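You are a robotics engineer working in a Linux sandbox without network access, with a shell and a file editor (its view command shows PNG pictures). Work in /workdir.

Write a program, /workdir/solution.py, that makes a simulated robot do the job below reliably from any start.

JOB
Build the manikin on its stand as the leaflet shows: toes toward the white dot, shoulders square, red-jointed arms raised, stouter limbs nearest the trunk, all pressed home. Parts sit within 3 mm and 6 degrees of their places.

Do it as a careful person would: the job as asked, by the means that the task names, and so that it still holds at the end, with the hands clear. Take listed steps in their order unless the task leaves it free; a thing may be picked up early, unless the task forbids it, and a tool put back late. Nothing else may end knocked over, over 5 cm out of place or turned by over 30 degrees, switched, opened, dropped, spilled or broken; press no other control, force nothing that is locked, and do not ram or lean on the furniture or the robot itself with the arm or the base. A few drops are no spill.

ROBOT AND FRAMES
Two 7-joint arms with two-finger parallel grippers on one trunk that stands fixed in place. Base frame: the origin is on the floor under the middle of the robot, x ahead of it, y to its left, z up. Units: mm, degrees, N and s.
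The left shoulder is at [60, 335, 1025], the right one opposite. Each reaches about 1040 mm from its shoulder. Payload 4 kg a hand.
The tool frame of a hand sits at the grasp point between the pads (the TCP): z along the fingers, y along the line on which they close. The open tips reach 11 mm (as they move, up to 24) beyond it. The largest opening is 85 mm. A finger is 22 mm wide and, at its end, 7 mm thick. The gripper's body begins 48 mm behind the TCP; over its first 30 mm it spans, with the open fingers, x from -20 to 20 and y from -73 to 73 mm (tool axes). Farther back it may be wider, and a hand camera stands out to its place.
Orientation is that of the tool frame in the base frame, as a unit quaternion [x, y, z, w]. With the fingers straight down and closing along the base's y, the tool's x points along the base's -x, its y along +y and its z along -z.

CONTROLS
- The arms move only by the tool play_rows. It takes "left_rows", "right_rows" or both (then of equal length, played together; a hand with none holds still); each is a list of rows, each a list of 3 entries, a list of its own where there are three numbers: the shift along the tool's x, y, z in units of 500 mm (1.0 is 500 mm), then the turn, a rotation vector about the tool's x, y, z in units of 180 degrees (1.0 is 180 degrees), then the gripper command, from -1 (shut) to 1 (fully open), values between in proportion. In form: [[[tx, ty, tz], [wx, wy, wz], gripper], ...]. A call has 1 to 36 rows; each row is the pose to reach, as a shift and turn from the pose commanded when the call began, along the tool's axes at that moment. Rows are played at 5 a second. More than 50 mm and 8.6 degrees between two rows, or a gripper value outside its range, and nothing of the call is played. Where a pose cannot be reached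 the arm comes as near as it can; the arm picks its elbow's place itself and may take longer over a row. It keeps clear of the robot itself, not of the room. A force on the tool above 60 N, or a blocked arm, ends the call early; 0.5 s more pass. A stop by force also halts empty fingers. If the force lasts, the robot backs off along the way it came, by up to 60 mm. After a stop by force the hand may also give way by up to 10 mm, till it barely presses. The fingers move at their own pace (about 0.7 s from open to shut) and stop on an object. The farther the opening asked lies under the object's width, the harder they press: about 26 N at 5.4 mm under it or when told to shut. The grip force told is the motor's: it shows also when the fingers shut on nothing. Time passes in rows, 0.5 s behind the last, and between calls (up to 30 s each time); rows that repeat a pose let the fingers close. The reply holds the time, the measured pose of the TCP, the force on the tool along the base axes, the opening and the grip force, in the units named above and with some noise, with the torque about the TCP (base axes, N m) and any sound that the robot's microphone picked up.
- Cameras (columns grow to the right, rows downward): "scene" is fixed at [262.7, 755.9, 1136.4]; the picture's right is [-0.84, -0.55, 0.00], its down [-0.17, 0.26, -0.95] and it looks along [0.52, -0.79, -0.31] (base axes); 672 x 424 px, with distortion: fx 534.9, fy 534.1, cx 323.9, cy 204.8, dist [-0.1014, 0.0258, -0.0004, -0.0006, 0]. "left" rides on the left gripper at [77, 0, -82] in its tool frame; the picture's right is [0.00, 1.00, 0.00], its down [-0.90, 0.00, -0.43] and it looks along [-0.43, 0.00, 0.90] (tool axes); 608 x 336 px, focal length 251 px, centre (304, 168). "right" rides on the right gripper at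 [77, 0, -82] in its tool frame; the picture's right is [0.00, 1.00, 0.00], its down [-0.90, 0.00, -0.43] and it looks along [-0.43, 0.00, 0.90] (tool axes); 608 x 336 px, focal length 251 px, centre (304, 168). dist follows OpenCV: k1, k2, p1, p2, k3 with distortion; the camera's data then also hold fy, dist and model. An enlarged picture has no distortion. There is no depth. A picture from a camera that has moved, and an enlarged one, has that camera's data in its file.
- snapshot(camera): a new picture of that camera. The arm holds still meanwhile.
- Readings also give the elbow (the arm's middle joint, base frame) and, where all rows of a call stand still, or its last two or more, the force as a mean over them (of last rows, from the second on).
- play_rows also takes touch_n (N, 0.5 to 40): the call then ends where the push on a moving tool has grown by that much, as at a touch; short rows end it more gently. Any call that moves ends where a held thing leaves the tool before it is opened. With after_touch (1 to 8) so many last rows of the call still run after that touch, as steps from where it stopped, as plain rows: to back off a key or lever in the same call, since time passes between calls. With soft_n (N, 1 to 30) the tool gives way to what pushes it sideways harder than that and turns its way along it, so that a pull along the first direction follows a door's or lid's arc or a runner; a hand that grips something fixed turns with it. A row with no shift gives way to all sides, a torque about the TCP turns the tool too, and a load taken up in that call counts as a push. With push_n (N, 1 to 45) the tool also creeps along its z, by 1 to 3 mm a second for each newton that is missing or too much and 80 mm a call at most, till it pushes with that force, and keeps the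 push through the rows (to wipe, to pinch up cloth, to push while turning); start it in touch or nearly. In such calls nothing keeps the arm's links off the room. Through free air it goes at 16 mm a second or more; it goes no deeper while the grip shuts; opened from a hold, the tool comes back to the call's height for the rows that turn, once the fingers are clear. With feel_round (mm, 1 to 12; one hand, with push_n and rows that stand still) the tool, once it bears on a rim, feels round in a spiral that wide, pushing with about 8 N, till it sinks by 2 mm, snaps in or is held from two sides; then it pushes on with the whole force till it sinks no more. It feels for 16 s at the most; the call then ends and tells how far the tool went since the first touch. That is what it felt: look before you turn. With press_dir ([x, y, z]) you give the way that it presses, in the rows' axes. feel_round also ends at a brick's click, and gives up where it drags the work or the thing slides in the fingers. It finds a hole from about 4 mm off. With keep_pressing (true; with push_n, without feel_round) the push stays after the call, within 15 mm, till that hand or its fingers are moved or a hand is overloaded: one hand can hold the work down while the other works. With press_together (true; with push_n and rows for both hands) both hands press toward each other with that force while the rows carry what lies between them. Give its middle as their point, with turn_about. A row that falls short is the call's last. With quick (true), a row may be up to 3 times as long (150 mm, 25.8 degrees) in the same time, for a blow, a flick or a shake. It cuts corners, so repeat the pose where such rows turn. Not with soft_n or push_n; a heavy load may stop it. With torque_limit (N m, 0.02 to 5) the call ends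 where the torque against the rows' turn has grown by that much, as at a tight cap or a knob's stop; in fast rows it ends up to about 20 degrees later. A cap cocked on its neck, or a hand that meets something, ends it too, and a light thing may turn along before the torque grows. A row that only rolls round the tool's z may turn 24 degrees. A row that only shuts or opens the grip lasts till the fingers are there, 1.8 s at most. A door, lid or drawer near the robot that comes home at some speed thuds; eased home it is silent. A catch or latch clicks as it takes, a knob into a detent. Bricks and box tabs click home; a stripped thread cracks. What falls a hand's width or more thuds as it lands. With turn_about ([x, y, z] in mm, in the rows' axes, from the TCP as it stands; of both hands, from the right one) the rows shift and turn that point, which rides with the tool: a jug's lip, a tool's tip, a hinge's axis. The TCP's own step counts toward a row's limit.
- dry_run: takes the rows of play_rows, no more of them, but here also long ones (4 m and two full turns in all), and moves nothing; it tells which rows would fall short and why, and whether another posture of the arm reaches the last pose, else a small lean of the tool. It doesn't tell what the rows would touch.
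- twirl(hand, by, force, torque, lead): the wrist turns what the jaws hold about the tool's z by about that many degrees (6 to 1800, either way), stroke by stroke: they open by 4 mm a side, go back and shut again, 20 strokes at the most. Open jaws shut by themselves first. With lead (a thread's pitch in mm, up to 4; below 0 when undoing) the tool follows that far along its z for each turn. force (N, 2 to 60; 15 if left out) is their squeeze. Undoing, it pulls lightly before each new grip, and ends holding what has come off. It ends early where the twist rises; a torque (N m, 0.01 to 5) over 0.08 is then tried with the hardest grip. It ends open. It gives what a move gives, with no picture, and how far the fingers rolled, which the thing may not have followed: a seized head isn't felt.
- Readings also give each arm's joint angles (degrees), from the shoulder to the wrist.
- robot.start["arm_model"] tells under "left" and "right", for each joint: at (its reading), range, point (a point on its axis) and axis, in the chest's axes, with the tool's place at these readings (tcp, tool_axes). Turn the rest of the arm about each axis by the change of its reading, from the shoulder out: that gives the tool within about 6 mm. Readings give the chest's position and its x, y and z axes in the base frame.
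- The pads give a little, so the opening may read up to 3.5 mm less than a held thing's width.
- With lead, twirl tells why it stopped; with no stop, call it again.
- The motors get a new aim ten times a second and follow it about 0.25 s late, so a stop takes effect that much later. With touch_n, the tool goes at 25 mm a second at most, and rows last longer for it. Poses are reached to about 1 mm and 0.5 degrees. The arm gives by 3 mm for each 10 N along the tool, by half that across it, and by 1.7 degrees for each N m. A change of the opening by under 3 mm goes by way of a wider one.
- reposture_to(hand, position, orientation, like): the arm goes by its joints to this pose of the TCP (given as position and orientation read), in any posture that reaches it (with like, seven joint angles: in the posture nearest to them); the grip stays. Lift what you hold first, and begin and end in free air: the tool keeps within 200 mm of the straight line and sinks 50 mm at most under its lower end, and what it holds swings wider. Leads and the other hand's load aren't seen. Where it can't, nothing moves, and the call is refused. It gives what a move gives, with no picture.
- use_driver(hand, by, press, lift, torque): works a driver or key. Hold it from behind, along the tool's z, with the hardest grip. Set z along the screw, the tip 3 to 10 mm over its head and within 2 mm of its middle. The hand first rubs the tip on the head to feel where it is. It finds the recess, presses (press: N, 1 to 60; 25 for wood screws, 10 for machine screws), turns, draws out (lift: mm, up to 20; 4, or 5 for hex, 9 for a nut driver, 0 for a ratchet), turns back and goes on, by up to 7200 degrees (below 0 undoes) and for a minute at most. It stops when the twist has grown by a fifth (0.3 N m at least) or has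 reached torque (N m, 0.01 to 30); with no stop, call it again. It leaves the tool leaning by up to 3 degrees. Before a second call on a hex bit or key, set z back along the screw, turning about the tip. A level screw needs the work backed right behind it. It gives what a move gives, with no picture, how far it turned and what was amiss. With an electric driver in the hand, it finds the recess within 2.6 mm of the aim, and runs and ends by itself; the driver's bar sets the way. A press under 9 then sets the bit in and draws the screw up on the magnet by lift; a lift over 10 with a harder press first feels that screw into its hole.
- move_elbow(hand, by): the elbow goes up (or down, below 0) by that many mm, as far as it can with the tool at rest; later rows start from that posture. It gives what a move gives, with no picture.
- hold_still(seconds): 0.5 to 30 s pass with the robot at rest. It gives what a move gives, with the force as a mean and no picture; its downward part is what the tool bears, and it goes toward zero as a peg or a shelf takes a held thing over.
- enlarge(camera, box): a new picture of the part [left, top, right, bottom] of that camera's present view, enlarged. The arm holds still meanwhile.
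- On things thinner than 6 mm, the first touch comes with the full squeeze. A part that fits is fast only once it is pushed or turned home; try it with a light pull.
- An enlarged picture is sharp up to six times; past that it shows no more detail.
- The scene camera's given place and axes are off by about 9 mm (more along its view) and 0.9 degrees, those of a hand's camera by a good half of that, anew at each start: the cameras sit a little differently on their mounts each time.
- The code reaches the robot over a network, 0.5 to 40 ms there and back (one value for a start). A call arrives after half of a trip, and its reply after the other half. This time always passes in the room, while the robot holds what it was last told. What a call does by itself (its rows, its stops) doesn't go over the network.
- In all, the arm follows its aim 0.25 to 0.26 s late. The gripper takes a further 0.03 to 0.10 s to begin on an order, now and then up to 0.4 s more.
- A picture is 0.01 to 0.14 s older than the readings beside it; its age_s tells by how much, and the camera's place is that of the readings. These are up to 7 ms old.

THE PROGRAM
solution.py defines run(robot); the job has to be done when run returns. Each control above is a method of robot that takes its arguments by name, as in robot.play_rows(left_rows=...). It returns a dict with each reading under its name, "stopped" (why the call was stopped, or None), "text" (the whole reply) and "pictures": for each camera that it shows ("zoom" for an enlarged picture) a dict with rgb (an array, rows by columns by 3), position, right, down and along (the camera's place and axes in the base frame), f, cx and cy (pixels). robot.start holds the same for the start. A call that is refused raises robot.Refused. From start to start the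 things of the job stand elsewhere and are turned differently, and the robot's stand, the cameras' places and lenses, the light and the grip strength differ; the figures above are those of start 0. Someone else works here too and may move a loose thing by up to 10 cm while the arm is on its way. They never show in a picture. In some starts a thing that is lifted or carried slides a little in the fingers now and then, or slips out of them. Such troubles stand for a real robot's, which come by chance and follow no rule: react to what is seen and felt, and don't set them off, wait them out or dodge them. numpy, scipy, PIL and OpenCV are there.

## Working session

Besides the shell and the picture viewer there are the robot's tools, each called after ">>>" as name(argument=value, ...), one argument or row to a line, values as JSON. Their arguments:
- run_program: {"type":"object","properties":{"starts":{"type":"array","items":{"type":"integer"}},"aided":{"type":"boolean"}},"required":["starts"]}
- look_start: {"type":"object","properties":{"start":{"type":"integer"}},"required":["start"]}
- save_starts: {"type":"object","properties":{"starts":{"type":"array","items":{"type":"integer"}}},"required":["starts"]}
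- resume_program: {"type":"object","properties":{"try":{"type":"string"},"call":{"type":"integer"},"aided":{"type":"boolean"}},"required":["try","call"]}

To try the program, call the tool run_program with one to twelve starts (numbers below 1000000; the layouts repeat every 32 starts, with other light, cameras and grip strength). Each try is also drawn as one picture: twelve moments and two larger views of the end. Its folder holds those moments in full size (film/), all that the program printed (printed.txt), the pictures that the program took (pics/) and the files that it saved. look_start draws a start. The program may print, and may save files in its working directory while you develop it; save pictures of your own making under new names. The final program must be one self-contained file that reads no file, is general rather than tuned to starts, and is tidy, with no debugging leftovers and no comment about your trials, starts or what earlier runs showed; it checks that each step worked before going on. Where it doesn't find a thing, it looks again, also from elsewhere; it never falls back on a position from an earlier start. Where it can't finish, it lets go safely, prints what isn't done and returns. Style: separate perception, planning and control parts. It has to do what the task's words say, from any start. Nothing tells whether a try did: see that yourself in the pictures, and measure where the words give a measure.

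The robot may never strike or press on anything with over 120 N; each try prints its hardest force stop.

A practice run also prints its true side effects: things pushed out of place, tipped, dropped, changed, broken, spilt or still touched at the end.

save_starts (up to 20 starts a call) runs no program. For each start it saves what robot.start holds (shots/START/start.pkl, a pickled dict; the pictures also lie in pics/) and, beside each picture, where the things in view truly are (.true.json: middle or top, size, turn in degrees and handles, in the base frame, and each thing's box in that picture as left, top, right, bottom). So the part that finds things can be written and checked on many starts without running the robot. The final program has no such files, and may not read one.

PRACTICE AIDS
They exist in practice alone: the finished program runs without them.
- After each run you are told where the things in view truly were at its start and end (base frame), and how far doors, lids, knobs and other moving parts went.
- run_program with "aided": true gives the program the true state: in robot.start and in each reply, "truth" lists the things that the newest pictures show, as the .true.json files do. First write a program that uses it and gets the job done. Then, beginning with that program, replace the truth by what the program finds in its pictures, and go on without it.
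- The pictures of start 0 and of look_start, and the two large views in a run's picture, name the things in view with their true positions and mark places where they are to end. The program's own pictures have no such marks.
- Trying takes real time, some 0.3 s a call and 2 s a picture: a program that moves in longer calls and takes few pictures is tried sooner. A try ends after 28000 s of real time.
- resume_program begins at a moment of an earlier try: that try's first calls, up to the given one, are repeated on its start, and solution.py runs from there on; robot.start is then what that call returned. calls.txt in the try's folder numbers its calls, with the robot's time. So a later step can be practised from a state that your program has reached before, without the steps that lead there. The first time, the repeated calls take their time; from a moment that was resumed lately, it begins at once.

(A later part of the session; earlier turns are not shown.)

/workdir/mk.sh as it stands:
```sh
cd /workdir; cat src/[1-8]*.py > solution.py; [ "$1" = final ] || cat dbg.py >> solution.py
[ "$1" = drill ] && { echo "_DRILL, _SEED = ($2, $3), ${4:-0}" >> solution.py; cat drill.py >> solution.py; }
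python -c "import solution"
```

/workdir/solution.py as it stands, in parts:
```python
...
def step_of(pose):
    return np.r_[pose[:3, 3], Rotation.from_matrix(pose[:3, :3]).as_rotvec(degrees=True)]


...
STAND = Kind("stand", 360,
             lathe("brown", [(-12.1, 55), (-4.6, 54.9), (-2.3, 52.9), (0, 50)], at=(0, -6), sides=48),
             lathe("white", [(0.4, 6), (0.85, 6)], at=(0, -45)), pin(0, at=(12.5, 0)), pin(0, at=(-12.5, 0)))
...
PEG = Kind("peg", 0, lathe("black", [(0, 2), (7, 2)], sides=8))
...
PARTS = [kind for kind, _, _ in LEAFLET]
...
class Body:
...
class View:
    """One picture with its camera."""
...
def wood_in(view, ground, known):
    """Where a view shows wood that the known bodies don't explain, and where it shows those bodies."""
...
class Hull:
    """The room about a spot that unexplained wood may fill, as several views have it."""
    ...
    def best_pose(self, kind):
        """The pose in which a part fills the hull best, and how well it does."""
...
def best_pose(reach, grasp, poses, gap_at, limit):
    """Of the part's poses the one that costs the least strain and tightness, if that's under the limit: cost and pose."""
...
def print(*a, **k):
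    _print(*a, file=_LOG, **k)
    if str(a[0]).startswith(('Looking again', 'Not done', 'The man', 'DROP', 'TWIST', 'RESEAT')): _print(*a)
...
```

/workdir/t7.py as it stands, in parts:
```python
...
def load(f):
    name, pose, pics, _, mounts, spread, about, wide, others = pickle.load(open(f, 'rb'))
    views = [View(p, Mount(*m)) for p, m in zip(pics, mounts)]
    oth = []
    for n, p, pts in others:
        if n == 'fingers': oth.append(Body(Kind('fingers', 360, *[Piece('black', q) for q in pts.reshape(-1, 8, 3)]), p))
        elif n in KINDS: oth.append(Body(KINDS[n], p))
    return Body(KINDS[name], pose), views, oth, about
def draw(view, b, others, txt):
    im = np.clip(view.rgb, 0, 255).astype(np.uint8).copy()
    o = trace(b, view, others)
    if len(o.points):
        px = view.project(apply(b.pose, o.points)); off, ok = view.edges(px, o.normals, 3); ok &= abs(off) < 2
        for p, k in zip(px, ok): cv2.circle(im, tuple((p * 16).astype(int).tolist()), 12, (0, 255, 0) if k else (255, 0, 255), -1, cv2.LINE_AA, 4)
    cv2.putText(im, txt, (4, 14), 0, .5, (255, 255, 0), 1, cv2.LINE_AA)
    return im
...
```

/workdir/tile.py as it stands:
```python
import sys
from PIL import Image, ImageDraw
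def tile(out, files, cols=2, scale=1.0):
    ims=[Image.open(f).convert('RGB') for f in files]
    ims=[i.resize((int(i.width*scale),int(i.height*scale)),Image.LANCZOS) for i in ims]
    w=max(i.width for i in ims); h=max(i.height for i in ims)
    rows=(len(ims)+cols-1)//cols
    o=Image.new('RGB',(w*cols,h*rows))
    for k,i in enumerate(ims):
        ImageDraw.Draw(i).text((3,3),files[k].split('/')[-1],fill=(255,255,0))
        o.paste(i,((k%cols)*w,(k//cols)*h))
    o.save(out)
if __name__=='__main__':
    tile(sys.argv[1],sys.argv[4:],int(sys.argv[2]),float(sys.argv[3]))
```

```bash
cd /workdir && sh mk.sh final && cat dbg.py && cat drill.py && cat ed.py t7.py && du -sh runs/* | sort -h | tail -30
```

```text
# ---- development only
import pickle as _pk, time as _tm, traceback as _tb, sys as _sys, os as _os
np.set_printoptions(precision=2, suppress=True, linewidth=170)
_fit, _run, _N = fit, run, [0]
_LOG = open('log.txt', 'w', buffering=1)
_print = print
def print(*a, **k):
    _print(*a, file=_LOG, **k)
    if str(a[0]).startswith(('Looking again', 'Not done', 'The man', 'DROP', 'TWIST', 'RESEAT')): _print(*a)
def _draw(view, b, others, txt):
    im = np.clip(view.rgb, 0, 255).astype(np.uint8).copy()
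    o = trace(b, view, others)
    if len(o.points):
        px = view.project(apply(b.pose, o.points)); off, ok = view.edges(px, o.normals, 3); ok &= abs(off) < 2
        for p, k in zip(px, ok): cv2.circle(im, tuple((p * 16).astype(int).tolist()), 12, (0, 255, 0) if k else (255, 0, 255), -1, cv2.LINE_AA, 4)
    cv2.putText(im, txt, (4, 14), 0, .5, (255, 255, 0), 1, cv2.LINE_AA)
    return im
def fit(body, views, spread, others=(), about=None, wide=True):
    f = _fit(body, views, spread, others, about, wide)
    who = _sys._getframe(1).f_code.co_name
    if who not in ('find_standing', 'find_stand', 'tumble', 'recognise', 'find_fallen'):
        _N[0] += 1
        A = shift(body.centre) if about is None else about
        print(f'  fit{_N[0]} {who} {body.kind.name}', step_of(inverse(A) @ f.body.pose @ inverse(body.pose) @ A), '%.2f' % f.support, [(len(h), int(100 * h.mean())) for h in f.hits], 'at', f.body.pose[:3, 3], 'tilt %.1f' % angle_between(f.body.pose[:3, 2], UP))
        if views: cv2.imwrite(f'fit{_N[0]:03}.jpg', np.hstack([_draw(v, f.body, others, f'{_N[0]} {who} {body.kind.name}') for v in views])[..., ::-1])
        _pk.dump((body.kind.name, body.pose, [v._pic for v in views], [v.mount for v in views and []], [(v.mount.step, v.mount.offset) for v in views], spread, about, wide, [(o.kind.name, o.pose, o.kind.points if o.kind.name == 'fingers' else None) for o in others]), open(f'fit{_N[0]:03}.pkl', 'wb'))
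    return f
_vinit = View.__init__
def _vi(s, picture, mount):
    _vinit(s, picture, mount); s._pic = picture
View.__init__ = _vi
_note = Arm.note
def _n(s, r):
    ex = [x for x in r['text'].split('\n') if x and not x.startswith(('stop', 'left_', 'right_', 'chest', 'time_s', 'left joints', 'right joints'))]
    if ex or r['stopped']: print('   >>', s.name, r['time_s'], _sys._getframe(2).f_code.co_name, (r['stopped'] or '')[:70], ex)
    return _note(s, r)
Arm.note = _n
_ps = plan_step
def plan_step(*a, **k):
    m, i = r = _ps(*a, **k)
    if m:
        t, l = m.taken @ m.grasp.tool, m.left @ m.grasp.tool
        print(f'PLAN {m.part.kind.name} {m.hand} at {m.part.centre.round()} az {bearing(t[:3,2]):.0f} {bearing(l[:3,2]):.0f} lean {angle_between(t[:3,2],-UP):.0f} {angle_between(l[:3,2],-UP):.0f} w {m.grasp.width:.1f} cost {m.grasp.cost:.1f} {m.cost:.1f}')
    else: print('PLAN none')
    return r
_pr = plan_relay
def plan_relay(*a):
    m = _pr(*a)
    if m:
        t, l = m.taken @ m.grasp.tool, m.left @ m.grasp.tool
        print(f'RELAY {m.part.kind.name} {m.hand} at {m.part.centre.round()} to {m.left[:3,3].round()} az {bearing(t[:3,2]):.0f} {bearing(l[:3,2]):.0f} lean {angle_between(t[:3,2],-UP):.0f} {angle_between(l[:3,2],-UP):.0f} cost {m.cost:.1f}')
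    return m
_rp = Arm.reposture
def _r2(s, pose, like):
    print('  reposture', s.name, s.read('joint angles').round(), like.round()); r = _rp(s, pose, like); print('   ->', r); return r
Arm.reposture = _r2
_cf = Arm.can_follow
def _c2(s, way):
    ok = _cf(s, way)
    if not ok: print('  cannot', s.name, s.read('joint angles').round(), len(way), s.robot.dry_run(**s.rows(way))['text'][:260])
    return ok
Arm.can_follow = _c2
_cal = calibrate
def calibrate(s, m):
    r = _cal(s, m); print('CAL', len(s), step_of(r[0].pose), round(r[1], 2), m[0].step, m[1].step, m[1].offset); return r
_id = find_standing
def find_standing(v, p, *a):
    b = _id(v, p, *a); print('  id', p.spot.round(), b and (b.kind.name, b.centre.round())); return b
_ff = find_fallen
def find_fallen(views, spot, kinds, ground, others):
    _N[0] += 1; n = _N[0]; t0 = _tm.process_time(); _FF[:] = []
    b = _ff(views, spot, kinds, ground, others)
    print(f'  FALLEN{n}', spot.round(), len(views), [k.name for k in kinds][:4], np.array(_FF), b and (b.kind.name, b.centre.round(1), 'tilt %.0f' % angle_between(b.pose[:3, 2], UP), 'gap %.1f' % (b.points[:, 2] - ground.level(b.points)).min()), 'cpu %.0f' % (_tm.process_time() - t0))
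    if kinds:
        T = [_draw(v, b, others, f'{n} {b.kind.name}') if b else np.clip(v.rgb, 0, 255).astype(np.uint8) for v in views]
        cv2.imwrite(f'fallen{n:03}.jpg', np.hstack([t[:, 136:472] for t in T])[..., ::-1])
        with open(f'fallen{n:03}.pkl', 'wb') as f:
            p = _P(f); p.seen = {}; p.dump(([(v._pic, v.mount) for v in views], spot, kinds, ground, others))
    return b
_FF = []
_tu = tumble
def tumble(*a):
    f = _tu(*a); _FF.append(f.support); return f
_prs = plan_rescue
def plan_rescue(*a):
    m = _prs(*a)
    if m:
        t, l = m.taken @ m.grasp.tool, m.left @ m.grasp.tool
        print(f'RESCUE {m.part.kind.name} {m.hand} at {m.part.centre.round()} to {m.left[:3,3].round()} az {bearing(t[:3,2]):.0f} {bearing(l[:3,2]):.0f} lean {angle_between(t[:3,2],-UP):.0f} w {m.grasp.width:.0f} skew {angle_between(m.grasp.tool[:3,1], UP):.0f} cost {m.cost:.1f}')
    else: print('RESCUE none')
    return m
_sf = Arm.set_fingers
def _s(s, o):
    _sf(s, o); print('  fingers', s.name, round(o, 1), s.width, s.read('grip_force'), s.force, s.read('joint angles').round(), s.reading['time_s'])
Arm.set_fingers = _s
_CALLS = [0]
class _R:
    def __init__(s, r): s._r = r; s.start = r.start; s.Refused = r.Refused
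    def __getattr__(s, n):
        f = getattr(s._r, n)
        def g(**k):
            _CALLS[0] += 1
            r = f(**k)
            if r.get('truth') and n == 'snapshot': _TRUTH.append(r['truth'])
            return r
        return g
_KINDS = {k.name: k for k in PARTS + [STAND] + [v for v in list(globals().values()) if isinstance(v, Kind)]}
class _P(_pk.Pickler):
    def persistent_id(s, o):
        if isinstance(o, Kind) and _KINDS.get(o.name) is o: return ('K', o.name)
        if isinstance(o, _R): return ('R', 0)
        if isinstance(o, type) and globals().get(o.__name__) is o: return ('C', o.__name__)
        if isinstance(o, (Kind, Piece, Body, Ground, Mount, Arm, Builder, Reach, Joints, Workplace, Figure)): 
            if id(o) not in s.seen:
                s.seen[id(o)] = o; return ('N', id(o), type(o).__name__, o.__dict__)
            return ('O', id(o))
class _U(_pk.Unpickler):
    def persistent_load(s, p):
        if p[0] == 'K': return _KINDS[p[1]]
        if p[0] == 'R': return s.robot
        if p[0] == 'C': return globals()[p[1]]
        o = s.seen.setdefault(p[1], None)
        if o is None: o = s.seen[p[1]] = object.__new__(globals()[p[2]])
        if p[0] == 'N': o.__dict__.update(p[3])
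        return o
def _save(b):
    with open(f'state{_CALLS[0]:04}.pkl', 'wb') as f:
        p = _P(f); p.seen = {}; p.dump((b, {k: {**v, 'rgb': v['rgb'][:, :, :1] * 0} for k, v in b.work.arms['left'].robot.start['pictures'].items() if k != 'scene'}))
    print('STATE', _CALLS[0], len(b.work.figure.parts))
def _load(name, robot):
    u = _U(open(name, 'rb')); u.seen = {}; u.robot = robot
    return u.load()
_ap = Builder.perform
def _a(s, m, *a):
    _save(s)
    if m.__name__ == 'reseat': print(' RESEAT', s.work.figure.parts[a[0]].kind.name, '%.1f' % s.work.figure.twist(s.work.figure.parts[a[0]]), a[0] in s.unpressed)
    return _ap(s, m, *a)
Builder.perform = _a
_ex = Builder.examine
def _e(s, place, kind, views):
    _ex(s, place, kind, views); p = s.work.figure.parts.get(place)
    print('  DEV', kind.name, place, p and round(float(s.work.figure.twist(p)), 1), place in s.unpressed)
Builder.examine = _e
_ea = Arm.ease
def _e2(s, rest, down):
    r = _ea(s, rest, down); ins = _sys._getframe(1).f_locals.get('self')
    print('    ', ins.offset if isinstance(ins, Insertion) else 'unload', r.round(1), s.width, s.snaps); return r
Arm.ease = _e2
_ip = Insertion.press
def _p(s):
    print('  above', s.offset); return _ip(s)
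Insertion.press = _p
_sv = Workplace.survey
def _s3(s):
    _sv(s); print('  SURVEY wanted', {k.name: n for k, n in s.wanted().items()}, 'lying', [(b.kind.name, b.centre.round(), round(float(angle_between(b.pose[:3, 2], UP)))) for b in s.loose if not b.upright])
    seen = {}
    for t in _TRUTH[-40:]:
        for x in t: seen[x['name']] = seen.get(x['name'], set()) | {(tuple(x.get('centre', ())), x.get('yaw'))}
    for k in list(s.wanted()) + [b.kind for b in s.loose if not b.upright]: print('  TRUTH', k.name, seen.get('manikin ' + k.name))
    del _TRUTH[:]
Workplace.survey = _s3
_TRUTH = []
def run(robot):
    robot = _R(robot); t0 = _tm.time()
    try:
        if robot.start['time_s'] > 1:
            name = open('/workdir/resume.txt').read().strip()
            b, pics = _load(name, robot); _CALLS[0] = int(name[-8:-4])
            robot.start['pictures'] = pics
            for a in b.work.arms.values(): a.reading = robot.start
            b.build(); b.finish()
        else: _run(robot)
    except Exception: print(_tb.format_exc()); _print(_tb.format_exc()[-150:])
    print('REAL', round(_tm.time() - t0), 'CPU', round(_tm.process_time()))


# ---- practice drills (development only): parts are let fall or turned on purpose
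_P_DROP, _P_TWIST = _DRILL
_RNG, _DROP = [None], {'in': None, 'n': Counter()}
def _rng(arm):
    if _RNG[0] is None: _RNG[0] = np.random.default_rng(int(abs(np.sum(arm.robot.start['left_joint angles'])) * 1000) + _SEED)
    return _RNG[0]
_tk = Builder.take
def _t(s, arm, move):
    _tk(s, arm, move); r = _rng(arm); k = move.part.kind
    loose = any(move.part is b for b in s.work.loose)
    _DROP['in'] = int(r.integers(2, 26)) if loose and r.random() < _P_DROP * {FOOT: 3, WAIST: 2.5, HAND: 1.5}.get(k, 1) * 0.25 ** _DROP['n'][k] else None
Builder.take = _t
_pl = Arm.play
def _p2(s, poses, **o):
    n = _DROP['in']
    if s.held and n is not None and not o:
        if n >= len(poses): _DROP['in'] -= len(poses)
        else:
            _DROP['in'] = None; _DROP['n'][s.held.kind] += 1
            k = s.held.kind; poses = poses[:n + 3]; rows = s.rows(poses)
            for row in rows[s.name + '_rows'][n:]: row[2] = min((s.width + 6) / 42.5 - 1, 1)
            s.reading = s.call('play_rows', **rows); print('DROP', k.name, s.load.centre.round())
            s.held = None; s.opening = s.width + 3
            raise Setback(f'the {k.name} was let fall')
    return _pl(s, poses, **o)
Arm.play = _p2
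_mt = Builder.mount
def _m(s, arm, place, goal):
    k = arm.held.kind; r = _rng(arm)
    if k is HAND and r.random() < _P_TWIST:
        a = r.choice([-1, 1]) * r.uniform(5, 25); print('TWIST', k.name, round(a)); goal = goal @ turn('z', a)
    return _mt(s, arm, place, goal)
Builder.mount = _m
PATIENCE = 5
_ts = Builder.take_stock
def _t3(s):
    if _CALLS[0] > 1700: raise RuntimeError('drill time is up')
    _ts(s)
Builder.take_stock = _t3
def sub(f, a, b):
    p = '/workdir/' + (f if f.endswith('.py') else [x for x in __import__('glob').glob('src/*.py', root_dir='/workdir') if x[4] == f][0])
    s = open(p).read(); assert s.count(a) == 1, (f, s.count(a), a); open(p, 'w').write(s.replace(a, b))
def cut(f, a, z, b):
    p = '/workdir/' + (f if f.endswith('.py') else [x for x in __import__('glob').glob('src/*.py', root_dir='/workdir') if x[4] == f][0])
    s = open(p).read(); assert s.count(a) == 1, (f, s.count(a), a); i = s.index(a); j = s.index(z, i); open(p, 'w').write(s[:i] + b + s[j:])
import sys, pickle, glob, re
from solution import *
import solution as S
np.set_printoptions(precision=2, suppress=True, linewidth=170)
KINDS = {k.name: k for k in PARTS + [STAND]}
def load(f):
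    name, pose, pics, _, mounts, spread, about, wide, others = pickle.load(open(f, 'rb'))
    views = [View(p, Mount(*m)) for p, m in zip(pics, mounts)]
    oth = []
    for n, p, pts in others:
        if n == 'fingers': oth.append(Body(Kind('fingers', 360, *[Piece('black', q) for q in pts.reshape(-1, 8, 3)]), p))
        elif n in KINDS: oth.append(Body(KINDS[n], p))
    return Body(KINDS[name], pose), views, oth, about
def draw(view, b, others, txt):
    im = np.clip(view.rgb, 0, 255).astype(np.uint8).copy()
    o = trace(b, view, others)
    if len(o.points):
        px = view.project(apply(b.pose, o.points)); off, ok = view.edges(px, o.normals, 3); ok &= abs(off) < 2
        for p, k in zip(px, ok): cv2.circle(im, tuple((p * 16).astype(int).tolist()), 12, (0, 255, 0) if k else (255, 0, 255), -1, cv2.LINE_AA, 4)
    cv2.putText(im, txt, (4, 14), 0, .5, (255, 255, 0), 1, cv2.LINE_AA)
    return im
def firsts(run):
    prev = False
    for l in open(run + '/log.txt'):
        if l.startswith('PLAN'): prev = True; hand = 'L' if ' left ' in l else 'R'
        m = re.match(r'  fit(\d+) see_held', l)
        if m and prev: prev = False; yield f'{run}/fit{int(m[1]):03}.pkl', hand
if __name__ == '__main__':
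  for run in sys.argv[1:]:
    for f, hand in firsts(run):
        b, views, oth, about = load(f)
        r = fit(b, views, [1, 0.8, 1, 4, 1.5, 1.5 * (b.kind.period > 0)], oth, about)
        T = views[0].tool; ax = r.body.pose[:3, 2]; jaws = T[:3, 1]
        g = apply(inverse(T) @ r.body.pose, (0, *GRIP_POINTS[b.kind][0]))
        print(f[9:], hand, '%-10s' % b.kind.name, 'y %5.2f roll %5.1f pitch %5.1f' % (g[1], np.degrees(ax @ jaws), np.degrees(ax @ np.cross(jaws, UP))), '%.2f' % r.support, [(len(h), int(100 * h.mean())) for h in r.hits])
11M	runs/034_start36
11M	runs/034_start37
11M	runs/034_start48
11M	runs/034_start49
12M	runs/034_start47
14M	runs/008_start1
14M	runs/008_start13
14M	runs/008_start16
14M	runs/008_start18
14M	runs/008_start3
14M	runs/008_start4
14M	runs/008_start8
14M	runs/008_start9
14M	runs/034_start45
14M	runs/034_start51
16M	runs/005_start0
16M	runs/034_start44
26M	runs/034_start50
122M	runs/035_start4
130M	runs/035_start17
209M	runs/035_start15
229M	runs/035_start6
280M	runs/035_start7
296M	runs/035_start12
305M	runs/035_start11
331M	runs/035_start5
335M	runs/034_start33
355M	runs/035_start46
380M	runs/035_start13
492M	runs/035_start10
```

```bash
cd /workdir && ls runs/035_start4 | head -100; cut -c1-220 runs/035_start4/log.txt | grep -v "^fit\|^DEV\|^id\|^fingers" | head -120
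```

```text
calls.txt
fallen014.jpg
fallen014.pkl
fallen015.jpg
fallen015.pkl
fallen016.jpg
fallen016.pkl
fallen017.jpg
fallen017.pkl
fallen018.jpg
fallen018.pkl
fallen019.jpg
fallen019.pkl
fallen020.jpg
fallen020.pkl
fallen021.jpg
fallen021.pkl
fallen022.jpg
fallen022.pkl
fallen023.jpg
fallen023.pkl
fallen027.jpg
fallen027.pkl
fallen028.jpg
fallen028.pkl
fallen029.jpg
fallen029.pkl
fallen030.jpg
fallen030.pkl
fallen031.jpg
fallen031.pkl
fallen032.jpg
fallen032.pkl
fallen033.jpg
fallen033.pkl
fallen034.jpg
fallen034.pkl
fallen035.jpg
fallen035.pkl
fallen036.jpg
fallen036.pkl
film
film.png
fit001.jpg
fit001.pkl
fit002.jpg
fit002.pkl
fit003.jpg
fit003.pkl
fit004.jpg
fit004.pkl
fit005.jpg
fit005.pkl
fit006.jpg
fit006.pkl
fit007.jpg
fit007.pkl
fit008.jpg
fit008.pkl
fit009.jpg
fit009.pkl
fit010.jpg
fit010.pkl
fit011.jpg
fit011.pkl
fit012.jpg
fit012.pkl
fit013.jpg
fit013.pkl
fit024.jpg
fit024.pkl
fit025.jpg
fit025.pkl
fit026.jpg
fit026.pkl
log.txt
pics
printed.txt
solution.py
state0086.pkl
state0120.pkl
state0338.pkl
state0542.pkl
  reposture left [ -5.  31. -42.  78.  20.  78. 144.] [ -45.   44.  -61.  143.  152.   48. -128.]
   -> True
  reposture right [-44.  29. -78.  85.  28.  89. 147.] [ -45.   44.  -61.  143.  152.   48. -128.]
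   -> True
CAL 14 [755.25 -54.84 757.96   0.     0.   -81.99] 0.63 [-1.06 -0.78 -3.01 -0.39 -0.18 -0.15] [-1.92 -0.22 -2.21  0.26  0.3   0.58] [-0.52  0.69  0.9 ]
  fit1 <genexpr> stand [-0.31  0.04  0.   -0.    0.   -0.09] 0.98 [(263, 100), (256, 96)] at [754.95 -54.81 757.96] tilt 0.0
  id [687. 154. 755.] ('upper arm', array([678., 162., 768.]))
  id [662. 210. 755.] ('foot', array([663., 209., 755.]))
  id [665. 259. 755.] ('hand', array([661., 260., 762.]))
  id [774. 175. 755.] ('shin', array([755., 185., 771.]))
  id [742. 274. 755.] ('hip block', array([740., 274., 760.]))
  id [555. 292. 755.] None
  id [653. 309. 755.] ('waist ball', array([653., 309., 756.]))
  id [650. 361. 755.] ('forearm', array([644., 359., 764.]))
  id [557. 530. 755.] None
  id [ 688. -208.  755.] ('foot', array([ 689., -208.,  755.]))
  id [ 699. -309.  755.] ('upper arm', array([ 689., -308.,  767.]))
  id [ 698. -257.  755.] ('hand', array([ 693., -259.,  762.]))
  id [ 795. -218.  755.] ('shin', array([ 775., -225.,  771.]))
  id [ 786. -315.  755.] ('chest', array([ 769., -314.,  768.]))
  id [ 555. -288.  755.] None
  id [ 696. -362.  755.] ('head', array([ 685., -358.,  767.]))
  id [ 689. -413.  755.] ('forearm', array([ 682., -408.,  764.]))
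  id [ 785. -413.  755.] ('thigh', array([ 762., -404.,  772.]))
  id [746. 375. 755.] ('thigh', array([725., 363., 772.]))
  SURVEY wanted {} lying []
STATE 86 0
PLAN foot left at [663. 209. 755.] az 10 8 lean 45 45 w 14.1 cost 1.9 2.9
  fit2 see_part foot [-0.15  0.28 -0.02 -0.    0.   -0.41] 0.99 [(150, 99)] at [669.9  210.97 748.91] tilt 0.0
  fit3 see_part foot [-0.18  0.05  0.   -0.    0.   -0.  ] 1.00 [(148, 100)] at [669.72 211.02 748.91] tilt 0.0
  fingers left 0 13.3 34.2 [-0.12  0.08  0.33] [  -5.   59.  -41.  112.  126.   56. -133.] 135.8
  fit4 see_bearers stand [-0.01  0.52  0.04 -0.    0.   -0.  ] 0.92 [(191, 91)] at [754.93 -54.29 758.  ] tilt 0.0
  fit5 see_bearers stand [-0.1  -0.38 -0.01 -0.   -0.    0.  ] 0.94 [(72, 94)] at [754.83 -54.67 757.94] tilt 0.0
  fit6 register stand [ 0.15  0.33  0.15 -0.    0.   -0.  ] 0.86 [(97, 85)] at [754.98 -54.34 758.11] tilt 0.0
  fit7 see_held foot [ 0.58 -0.71 -0.56 -1.63  0.76 -1.46] 0.91 [(54, 87), (24, 100)] at [727.81 -44.23 772.29] tilt 2.2
  above [-0.42 -0.08  9.81]
   >> left 151.7 _p2 stopped in row 9 (left hand): the force on the tool changed by as much ['heard: snap']
     [-0.12  0.32 -0.09] [0.3 0.5 0.7] 13.3 1
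  fingers left 16.8 16.4 0.0 [ 0.11  0.3  -0.02] [  23.   71.  -42.   65.   99.   59. -105.] 154.2
  fit8 examine foot [-0.47 -0.63  1.23  0.    0.08  1.4 ] 0.90 [(143, 90), (164, 89)] at [752.6  -42.74 759.17] tilt 0.1
  DEV foot (-12.5, 0) 1.2 False
STATE 120 1
PLAN foot right at [ 689. -208.  755.] az -4 8 lean 45 45 w 14.4 cost 2.4 3.6
  fit9 see_part foot [ 0.18  0.15  0.   -0.    0.    0.28] 0.99 [(150, 99)] at [ 696.7  -208.29  748.92] tilt 0.0
  fit10 see_part foot [-0.08 -0.41  0.03 -0.    0.    0.06] 0.99 [(147, 98)] at [ 696.61 -208.69  748.94] tilt 0.0
  fingers right 0 13.2 33.8 [ 0.14  0.15 -0.02] [ -12.   63.  -48.  110.  130.   56. -123.] 169.1
DROP foot [ 732. -151.  788.]
Looking again: the foot was let fall.
  fit11 <genexpr> stand [-0.45 -0.4   0.   -0.    0.    0.04] 0.98 [(314, 98), (312, 97)] at [754.38 -55.07 757.96] tilt 0.0
  fit12 examine foot [-0.59  1.62 -1.37  0.01  0.    3.28] 0.11 [(124, 10), (138, 11)] at [755.45 -65.41 758.59] tilt 0.0
  DEV foot (12.5, 0) None False
  fit13 examine foot [ 0.13  0.37  0.58 -0.1   0.38  0.38] 0.94 [(143, 96), (149, 91)] at [752.73 -42.29 758.49] tilt 0.4
  DEV foot (-12.5, 0) 1.6 False
  id [556. 291. 755.] None
  id [557. 530. 755.] None
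  id [ 664. -148.  755.] ('foot', array([ 665., -148.,  755.]))
  FALLEN14 [ 664. -148.  755.] 5 ['foot'] [0.44 0.59 0.52 0.36 0.52 0.53 0.4  0.5 ] None cpu 62
  id [ 663. -144.  755.] ('foot', array([ 664., -144.,  755.]))
  id [ 668. -153.  755.] None
  id [559. 368. 755.] None
  id [ 668. -145.  755.] ('foot', array([ 668., -145.,  755.]))
  id [556. 133. 755.] None
  id [ 560. -126.  755.] None
  id [ 674. -147.  755.] ('foot', array([ 673., -146.,  755.]))
  FALLEN15 [565.   8. 755.] 5 ['foot'] [] None cpu 1
  FALLEN16 [ 560. -530.  755.] 5 ['foot'] [] None cpu 1
  FALLEN17 [ 560. -126.  755.] 2 ['foot'] [] None cpu 1
  cannot left [  25.   59.  -62.  126.  125.   78. -131.] 1 left hand would fall short: row 1 (row 1: joint 4 at its end (1 is at the shoulder); short by 366.0 mm and 22.0 degrees; another posture of the arm reaches the 
  FALLEN18 [559. 368. 755.] 2 ['foot'] [] None cpu 1
  FALLEN19 [557. 530. 755.] 5 ['foot'] [] None cpu 0
  FALLEN20 [556. 133. 755.] 5 ['foot'] [] None cpu 1
  FALLEN21 [556. 291. 755.] 3 ['foot'] [] None cpu 1
  FALLEN22 [986. -47. 755.] 5 ['foot'] [0.26 0.33 0.29 0.39 0.27 0.32 0.23 0.34] None cpu 44
  FALLEN23 [988. -71. 755.] 5 ['foot'] [0.44 0.38 0.34 0.36 0.47 0.42 0.32 0.3 ] None cpu 55
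  SURVEY wanted {'foot': 1} lying []
  TRUTH foot {((746.0, -44.0, 769.0), -81.0), ((671.0, -143.0, 750.0), -52.0)}
STATE 338 1
Looking again: no foot is to be seen.
  fit24 <genexpr> stand [0.13 0.39 0.   0.   0.   0.01] 0.97 [(314, 98), (311, 96)] at [754.51 -54.67 757.96] tilt 0.0
  fit25 examine foot [-0.36  1.49 -1.45  0.    0.03  0.5 ] 0.10 [(120, 7), (132, 12)] at [755.87 -65.5  758.5 ] tilt 0.0
  DEV foot (12.5, 0) None False
  fit26 examine foot [ 0.28  0.13  0.47 -0.1   0.34 -0.34] 0.97 [(143, 97), (149, 95)] at [753.03 -42.22 758.39] tilt 0.4
  DEV foot (-12.5, 0) 1.2 False
  id [556. 292. 755.] None
  id [557. 532. 755.] None
  id [ 664. -148.  755.] ('foot', array([ 665., -147.,  755.]))
  FALLEN27 [ 664. -148.  755.] 5 ['foot'] [0.54 0.59 0.52 0.54 0.52 0.54 0.52 0.4 ] None cpu 62
  id [ 663. -145.  755.] ('foot', array([ 664., -144.,  755.]))
  id [ 668. -153.  755.] ('foot', array([ 668., -151.,  755.]))
  id [559. 370. 755.] None
  id [ 668. -145.  755.] ('foot', array([ 668., -145.,  755.]))
  id [556. 131. 755.] None
  id [ 560. -124.  755.] None
  id [ 673. -147.  755.] ('foot', array([ 673., -146.,  755.]))
  FALLEN28 [565.   1. 755.] 5 ['foot'] [] None cpu 1
  FALLEN29 [ 560. -530.  755.] 5 ['foot'] [] None cpu 1
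  FALLEN30 [ 560. -124.  755.] 2 ['foot'] [] None cpu 0
  cannot left [  26.   56.  -60.  125.  124.   74. -132.] 1 left hand would fall short: row 1 (row 1: joint 4 at its end (1 is at the shoulder); short by 358.0 mm and 22.0 degrees; another posture of the arm reaches the 
  FALLEN31 [559. 370. 755.] 2 ['foot'] [] None cpu 1
  FALLEN32 [557. 532. 755.] 5 ['foot'] [] None cpu 0
  FALLEN33 [556. 131. 755.] 5 ['foot'] [] None cpu 1
  FALLEN34 [556. 292. 755.] 3 ['foot'] [] None cpu 0
  FALLEN35 [989. -47. 755.] 5 ['foot'] [0.27 0.26 0.5  0.48 0.29 0.29 0.45 0.46] None cpu 55
  FALLEN36 [994. -74. 755.] 5 ['foot'] [0.44 0.36 0.5  0.52 0.4  0.42 0.47 0.45] None cpu 57
  SURVEY wanted {'foot': 1} lying []
  TRUTH foot {((746.0, -44.0, 769.0), -81.0), ((671.0, -143.0, 750.0), -52.0)}
STATE 542 1
Looking again: no foot is to be seen.
Not done: one foot is not mounted; one shin is not mounted; one shin is not mounted; one thigh is not mounted; one thigh is not mounted; one hip block is not mounted; one waist ball is not mounted; one chest is not mount
REAL 1801 CPU 424
```

```bash
cd /workdir && rm -rf runs/034_start33/{pics,*.pkl,fit*.jpg} runs/035_*/pics runs/035_start{5,6,11,13,7}/{fit*,state*} ; rm -rf runs/00[2-9]_* runs/01* runs/02*; du -sh runs .; python tile.py v/a.png 1 0.9 runs/035_start4/fallen014.jpg runs/035_start4/fallen027.jpg; grep -n "FALLEN\|TRUTH\|DROP\|Looking" runs/035_start17/log.txt | cut -c1-200 | head -30
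```

```text
1.5G	runs
65M	.
30:DROP foot [733.  86. 788.]
31:Looking again: the foot was let fall.
39:  FALLEN7 [718. 112. 754.] 5 ['foot'] [0.52 0.53 0.28 0.22 0.45 0.51 0.23 0.5 ] None cpu 54
50:  FALLEN8 [ 568. -123.  754.] 5 ['foot'] [] None cpu 1
51:  FALLEN9 [567. -33. 754.] 5 ['foot'] [] None cpu 1
52:  FALLEN10 [565.  17. 754.] 5 ['foot'] [] None cpu 1
53:  FALLEN11 [560. 130. 754.] 5 ['foot'] [] None cpu 1
54:  FALLEN12 [ 560. -505.  754.] 5 ['foot'] [] None cpu 1
56:  FALLEN13 [557. 538. 754.] 4 ['foot'] [] None cpu 1
57:  FALLEN14 [940. -64. 754.] 5 ['foot'] [0.37 0.44 0.31 0.31 0.35 0.4  0.33 0.38] None cpu 46
58:  FALLEN15 [962.  75. 754.] 5 ['foot'] [] None cpu 1
59:  FALLEN16 [969.  12. 754.] 4 ['foot'] [] None cpu 0
61:  TRUTH foot {((720.0, 109.0, 746.0), -115.0), ((690.0, -213.0, 759.0), -91.0)}
79:Looking again: no foot is to be seen.
88:  FALLEN27 [718. 112. 754.] 5 ['foot'] [0.53 0.54 0.26 0.21 0.53 0.48 0.25 0.18] None cpu 51
98:  FALLEN28 [ 568. -125.  754.] 5 ['foot'] [] None cpu 1
99:  FALLEN29 [566. -30. 754.] 5 ['foot'] [0.45 0.55 0.27 0.33 0.45 0.55 0.18 0.36] None cpu 53
100:  FALLEN30 [565.  12. 754.] 5 ['foot'] [] None cpu 1
101:  FALLEN31 [ 560. -507.  754.] 5 ['foot'] [0.23 0.3  0.22 0.2  0.3  0.28 0.25 0.19] None cpu 52
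102:  FALLEN32 [560. 130. 754.] 5 ['foot'] [] None cpu 1
103:  FALLEN33 [ 557. -308.  754.] 3 ['foot'] [] None cpu 1
105:  FALLEN34 [557. 537. 754.] 4 ['foot'] [] None cpu 1
106:  FALLEN35 [556. 287. 754.] 3 ['foot'] [] None cpu 1
107:  FALLEN36 [940. -75. 754.] 5 ['foot'] [0.33 0.4  0.31 0.3  0.38 0.44 0.29 0.32] None cpu 53
108:  FALLEN37 [964.  76. 754.] 5 ['foot'] [] None cpu 1
110:  TRUTH foot {((720.0, 109.0, 746.0), -115.0), ((743.0, -21.0, 769.0), -108.0)}
112:Looking again: no foot is to be seen.
```

View /workdir/v/a.png

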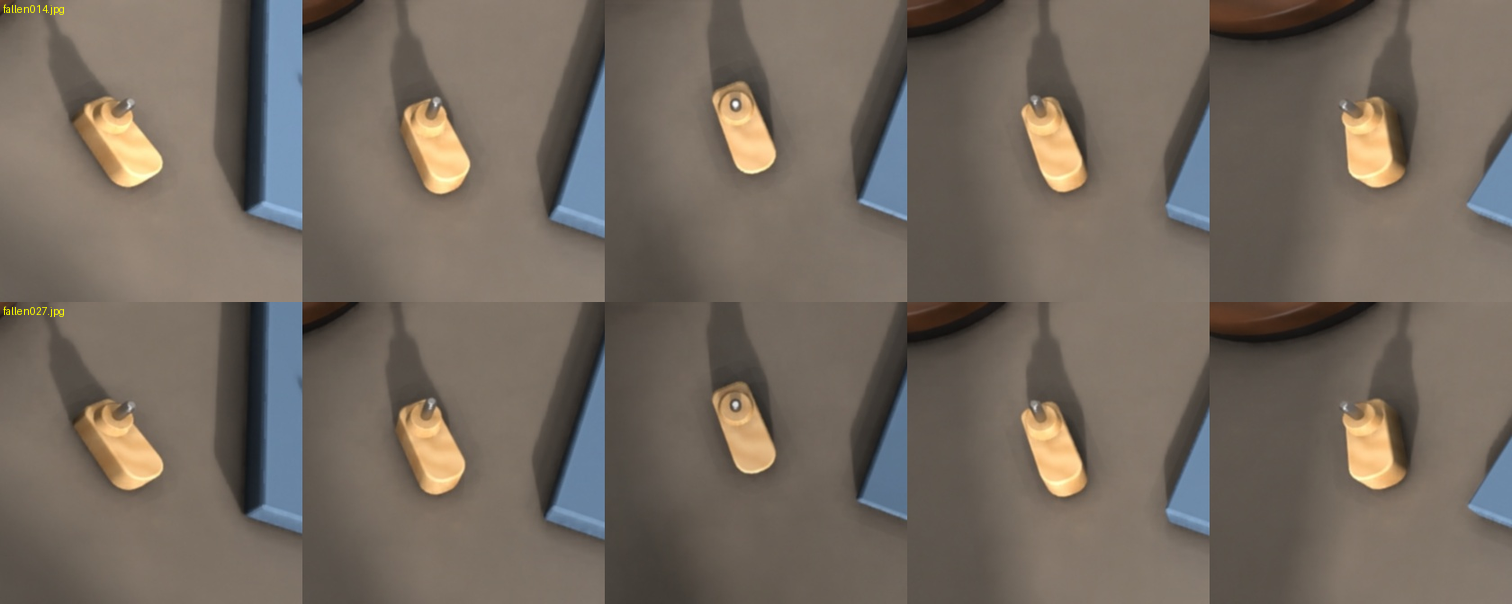

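```bash
cd /workdir && cat > t16.py <<'EOF'
import sys, pickle, time, glob
from solution import *
import solution as S
from t7 import draw
np.set_printoptions(precision=2, suppress=True, linewidth=170)
_KINDS = {k.name: k for k in PARTS + [STAND, PEG]}
class U(pickle.Unpickler):
    def persistent_load(s, p):
        if p[0] == 'K': return _KINDS[p[1]]
        if p[0] == 'R': return None
        if p[0] == 'C': return getattr(S, p[1])
        o = s.seen.get(p[1])
        if o is None: o = s.seen[p[1]] = object.__new__(getattr(S, p[2]))
        if p[0] == 'N': o.__dict__.update(p[3])
        return o
def unp(name):
    u = U(open(name, 'rb')); u.seen = {}
    return u.load()
def case(name):
    pics, spot, kinds, ground, others = unp(name)
    return [View(p, m) for p, m in pics], spot, kinds, ground, others
if __name__ == '__main__':
    views, spot, kinds, ground, others = case(sys.argv[1])
    hull = Hull(views, spot, ground, others)
    rows = []
    for k in kinds:
        pose, share = hull.best_pose(k); print(k.name, share, step_of(pose), Body(k, pose).centre)
        rows.append(np.hstack([draw(v, Body(k, pose), others, '')[:, 136:472] for v in views]))
    rows.append(np.hstack([np.dstack([wood_in(v, ground, others)[0] * 255] * 3)[:, 136:472] for v in views]))
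    cv2.imwrite('v/a.png', np.vstack(rows)[..., ::-1])
    print('volume', (hull.filled > 0.5).sum() * 1.5 ** 3)
EOF
python t16.py runs/035_start4/fallen014.pkl; python -c "
from solution import *
for k in PARTS: print(k.name, len(k.rests), [step_of(r)[3:].round() for r in k.rests])"; for d in runs/03[45]*; do [ -f $d/log.txt ] && grep -H "FALLEN" $d/log.txt | grep -v "\[\] None" | cut -c1-230 | sed 's/log.txt://'; done | wc -l
```

```text
foot 0.7422498799257388 [ 680.99 -141.67  749.23  -52.98  -97.06  -38.77] [ 671.49 -140.42  747.32]
volume 4876.875
foot 5 [array([0., 0., 0.]), array([151.,   0.,   0.]), array([-119.,   -0.,   -0.]), array([ 0., 90.,  0.]), array([ -0., -90.,  -0.])]
shin 2 [array([0., 0., 0.]), array([87.,  0.,  0.])]
thigh 2 [array([0., 0., 0.]), array([85.,  0.,  0.])]
hip block 2 [array([0., 0., 0.]), array([98.,  0.,  0.])]
waist ball 2 [array([0., 0., 0.]), array([134.,   0.,   0.])]
chest 2 [array([0., 0., 0.]), array([82.,  0.,  0.])]
head 3 [array([0., 0., 0.]), array([74.,  0.,  0.]), array([180.,   0.,   0.])]
upper arm 2 [array([0., 0., 0.]), array([94.,  0.,  0.])]
forearm 2 [array([0., 0., 0.]), array([92.,  0.,  0.])]
hand 2 [array([0., 0., 0.]), array([94.,  0.,  0.])]
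117
```

View /workdir/v/a.png

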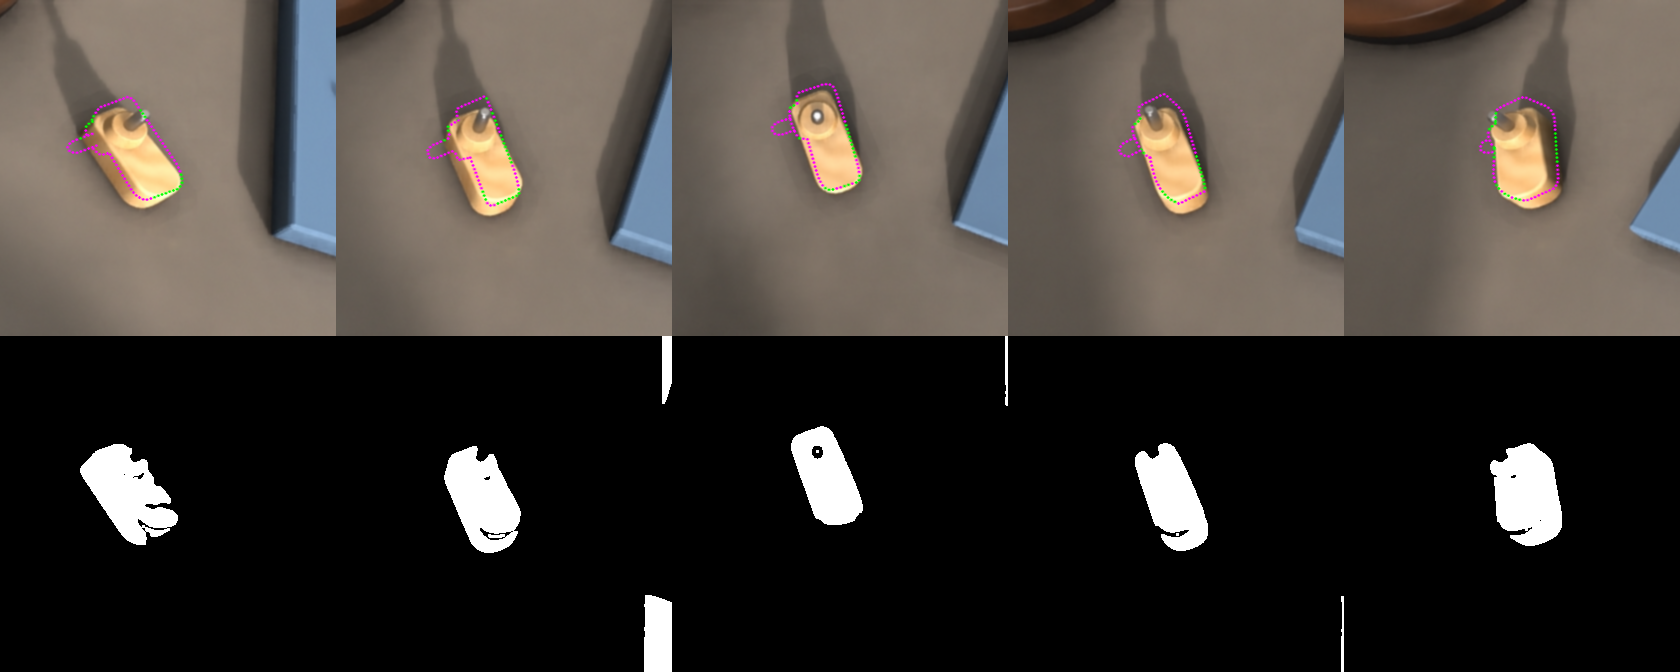

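```bash
cd /workdir && grep -n "PLAN hand\|TWIST\|RESEAT\|DEV hand\|Looking\|DROP\|Not done" runs/035_start10/log.txt | tail -32 | cut -c1-200; echo; grep -n "PLAN hand\|TWIST\|RESEAT\|DEV hand\|Looking\|DROP\|Not done" runs/035_start12/log.txt | tail -32 | cut -c1-200
```

```text
159:DROP thigh [747. -24. 846.]
160:Looking again: the thigh was let fall.
179: RESEAT thigh 0.0 True
242:DROP head [ 709. -185.  976.]
243:Looking again: the head was let fall.
281:Looking again: the head was laid out for a better grasp.
389:DROP forearm [ 724.  -25. 1000.]
390:Looking again: the forearm was let fall.
448:PLAN hand left at [694. 271. 762.] az -1 -11 lean 45 45 w 13.5 cost 0.2 0.6
453:DROP hand [ 727.   21. 1026.]
454:Looking again: the hand was let fall.
485:  DEV hand (26.5, 241) None False
487:  DEV hand (-26.5, 241) None False
508:PLAN hand left at [ 664. -238.  762.] az -5 -11 lean 62 45 w 13.5 cost 0.6 3.9
525:  DEV hand (26.5, 241) 28.8 True
527: RESEAT hand 28.8 True
534:  DEV hand (26.5, 241) 17.7 False
536:PLAN hand right at [ 601. -138.  744.] az -139 -11 lean 14 80 w 13.5 cost 5.5 7.2
554:Looking again: the hand slipped out of the fingers.
585:  DEV hand (26.5, 241) 22.8 False
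587:  DEV hand (-26.5, 241) None False
615:Looking again: the hand was laid out for a better grasp.
649:  DEV hand (26.5, 241) 23.2 False
651:  DEV hand (-26.5, 241) None False
657:PLAN hand left at [669. 107. 744.] az 166 -10 lean 4 90 w 13.5 cost 4.8 7.4
661:TWIST hand -12
675:  DEV hand (-26.5, 241) -1.3 True
677: RESEAT hand -1.3 True
686:  DEV hand (-26.5, 241) 0.7 False
717:  DEV hand (26.5, 241) 21.7 False
719:  DEV hand (-26.5, 241) 1.5 False
720:Not done: one hand is not square and home.

33:DROP foot [731. -33. 779.]
34:Looking again: the foot was let fall.
42: RESEAT foot 1.9 True
164:DROP waist ball [724.  41. 913.]
165:Looking again: the waist ball was let fall.
222:DROP head [717. -54. 964.]
223:Looking again: the head was let fall.
258:DROP head [718. -33. 966.]
259:Looking again: the head was let fall.
379:PLAN hand left at [678. 281. 762.] az 4 4 lean 45 45 w 13.5 cost 0.2 0.8
390:  DEV hand (-26.5, 241) -0.5 True
392: RESEAT hand -0.5 True
401:  DEV hand (-26.5, 241) -1.4 False
403:PLAN hand right at [ 678. -224.  762.] az -13 4 lean 45 45 w 13.5 cost 0.2 0.7
407:DROP hand [ 726. -155. 1036.]
408:Looking again: the hand was let fall.
439:  DEV hand (26.5, 241) None False
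441:  DEV hand (-26.5, 241) -0.6 False
449:PLAN hand right at [ 675. -105.  744.] az 111 4 lean 29 65 w 13.5 cost 4.5 7.7
460:  DEV hand (26.5, 241) 10.2 True
462: RESEAT hand 10.2 True
469:  DEV hand (26.5, 241) 9.0 False
500:  DEV hand (26.5, 241) 12.1 False
502:  DEV hand (-26.5, 241) 0.4 False
503:Not done: one hand is not square and home.
```

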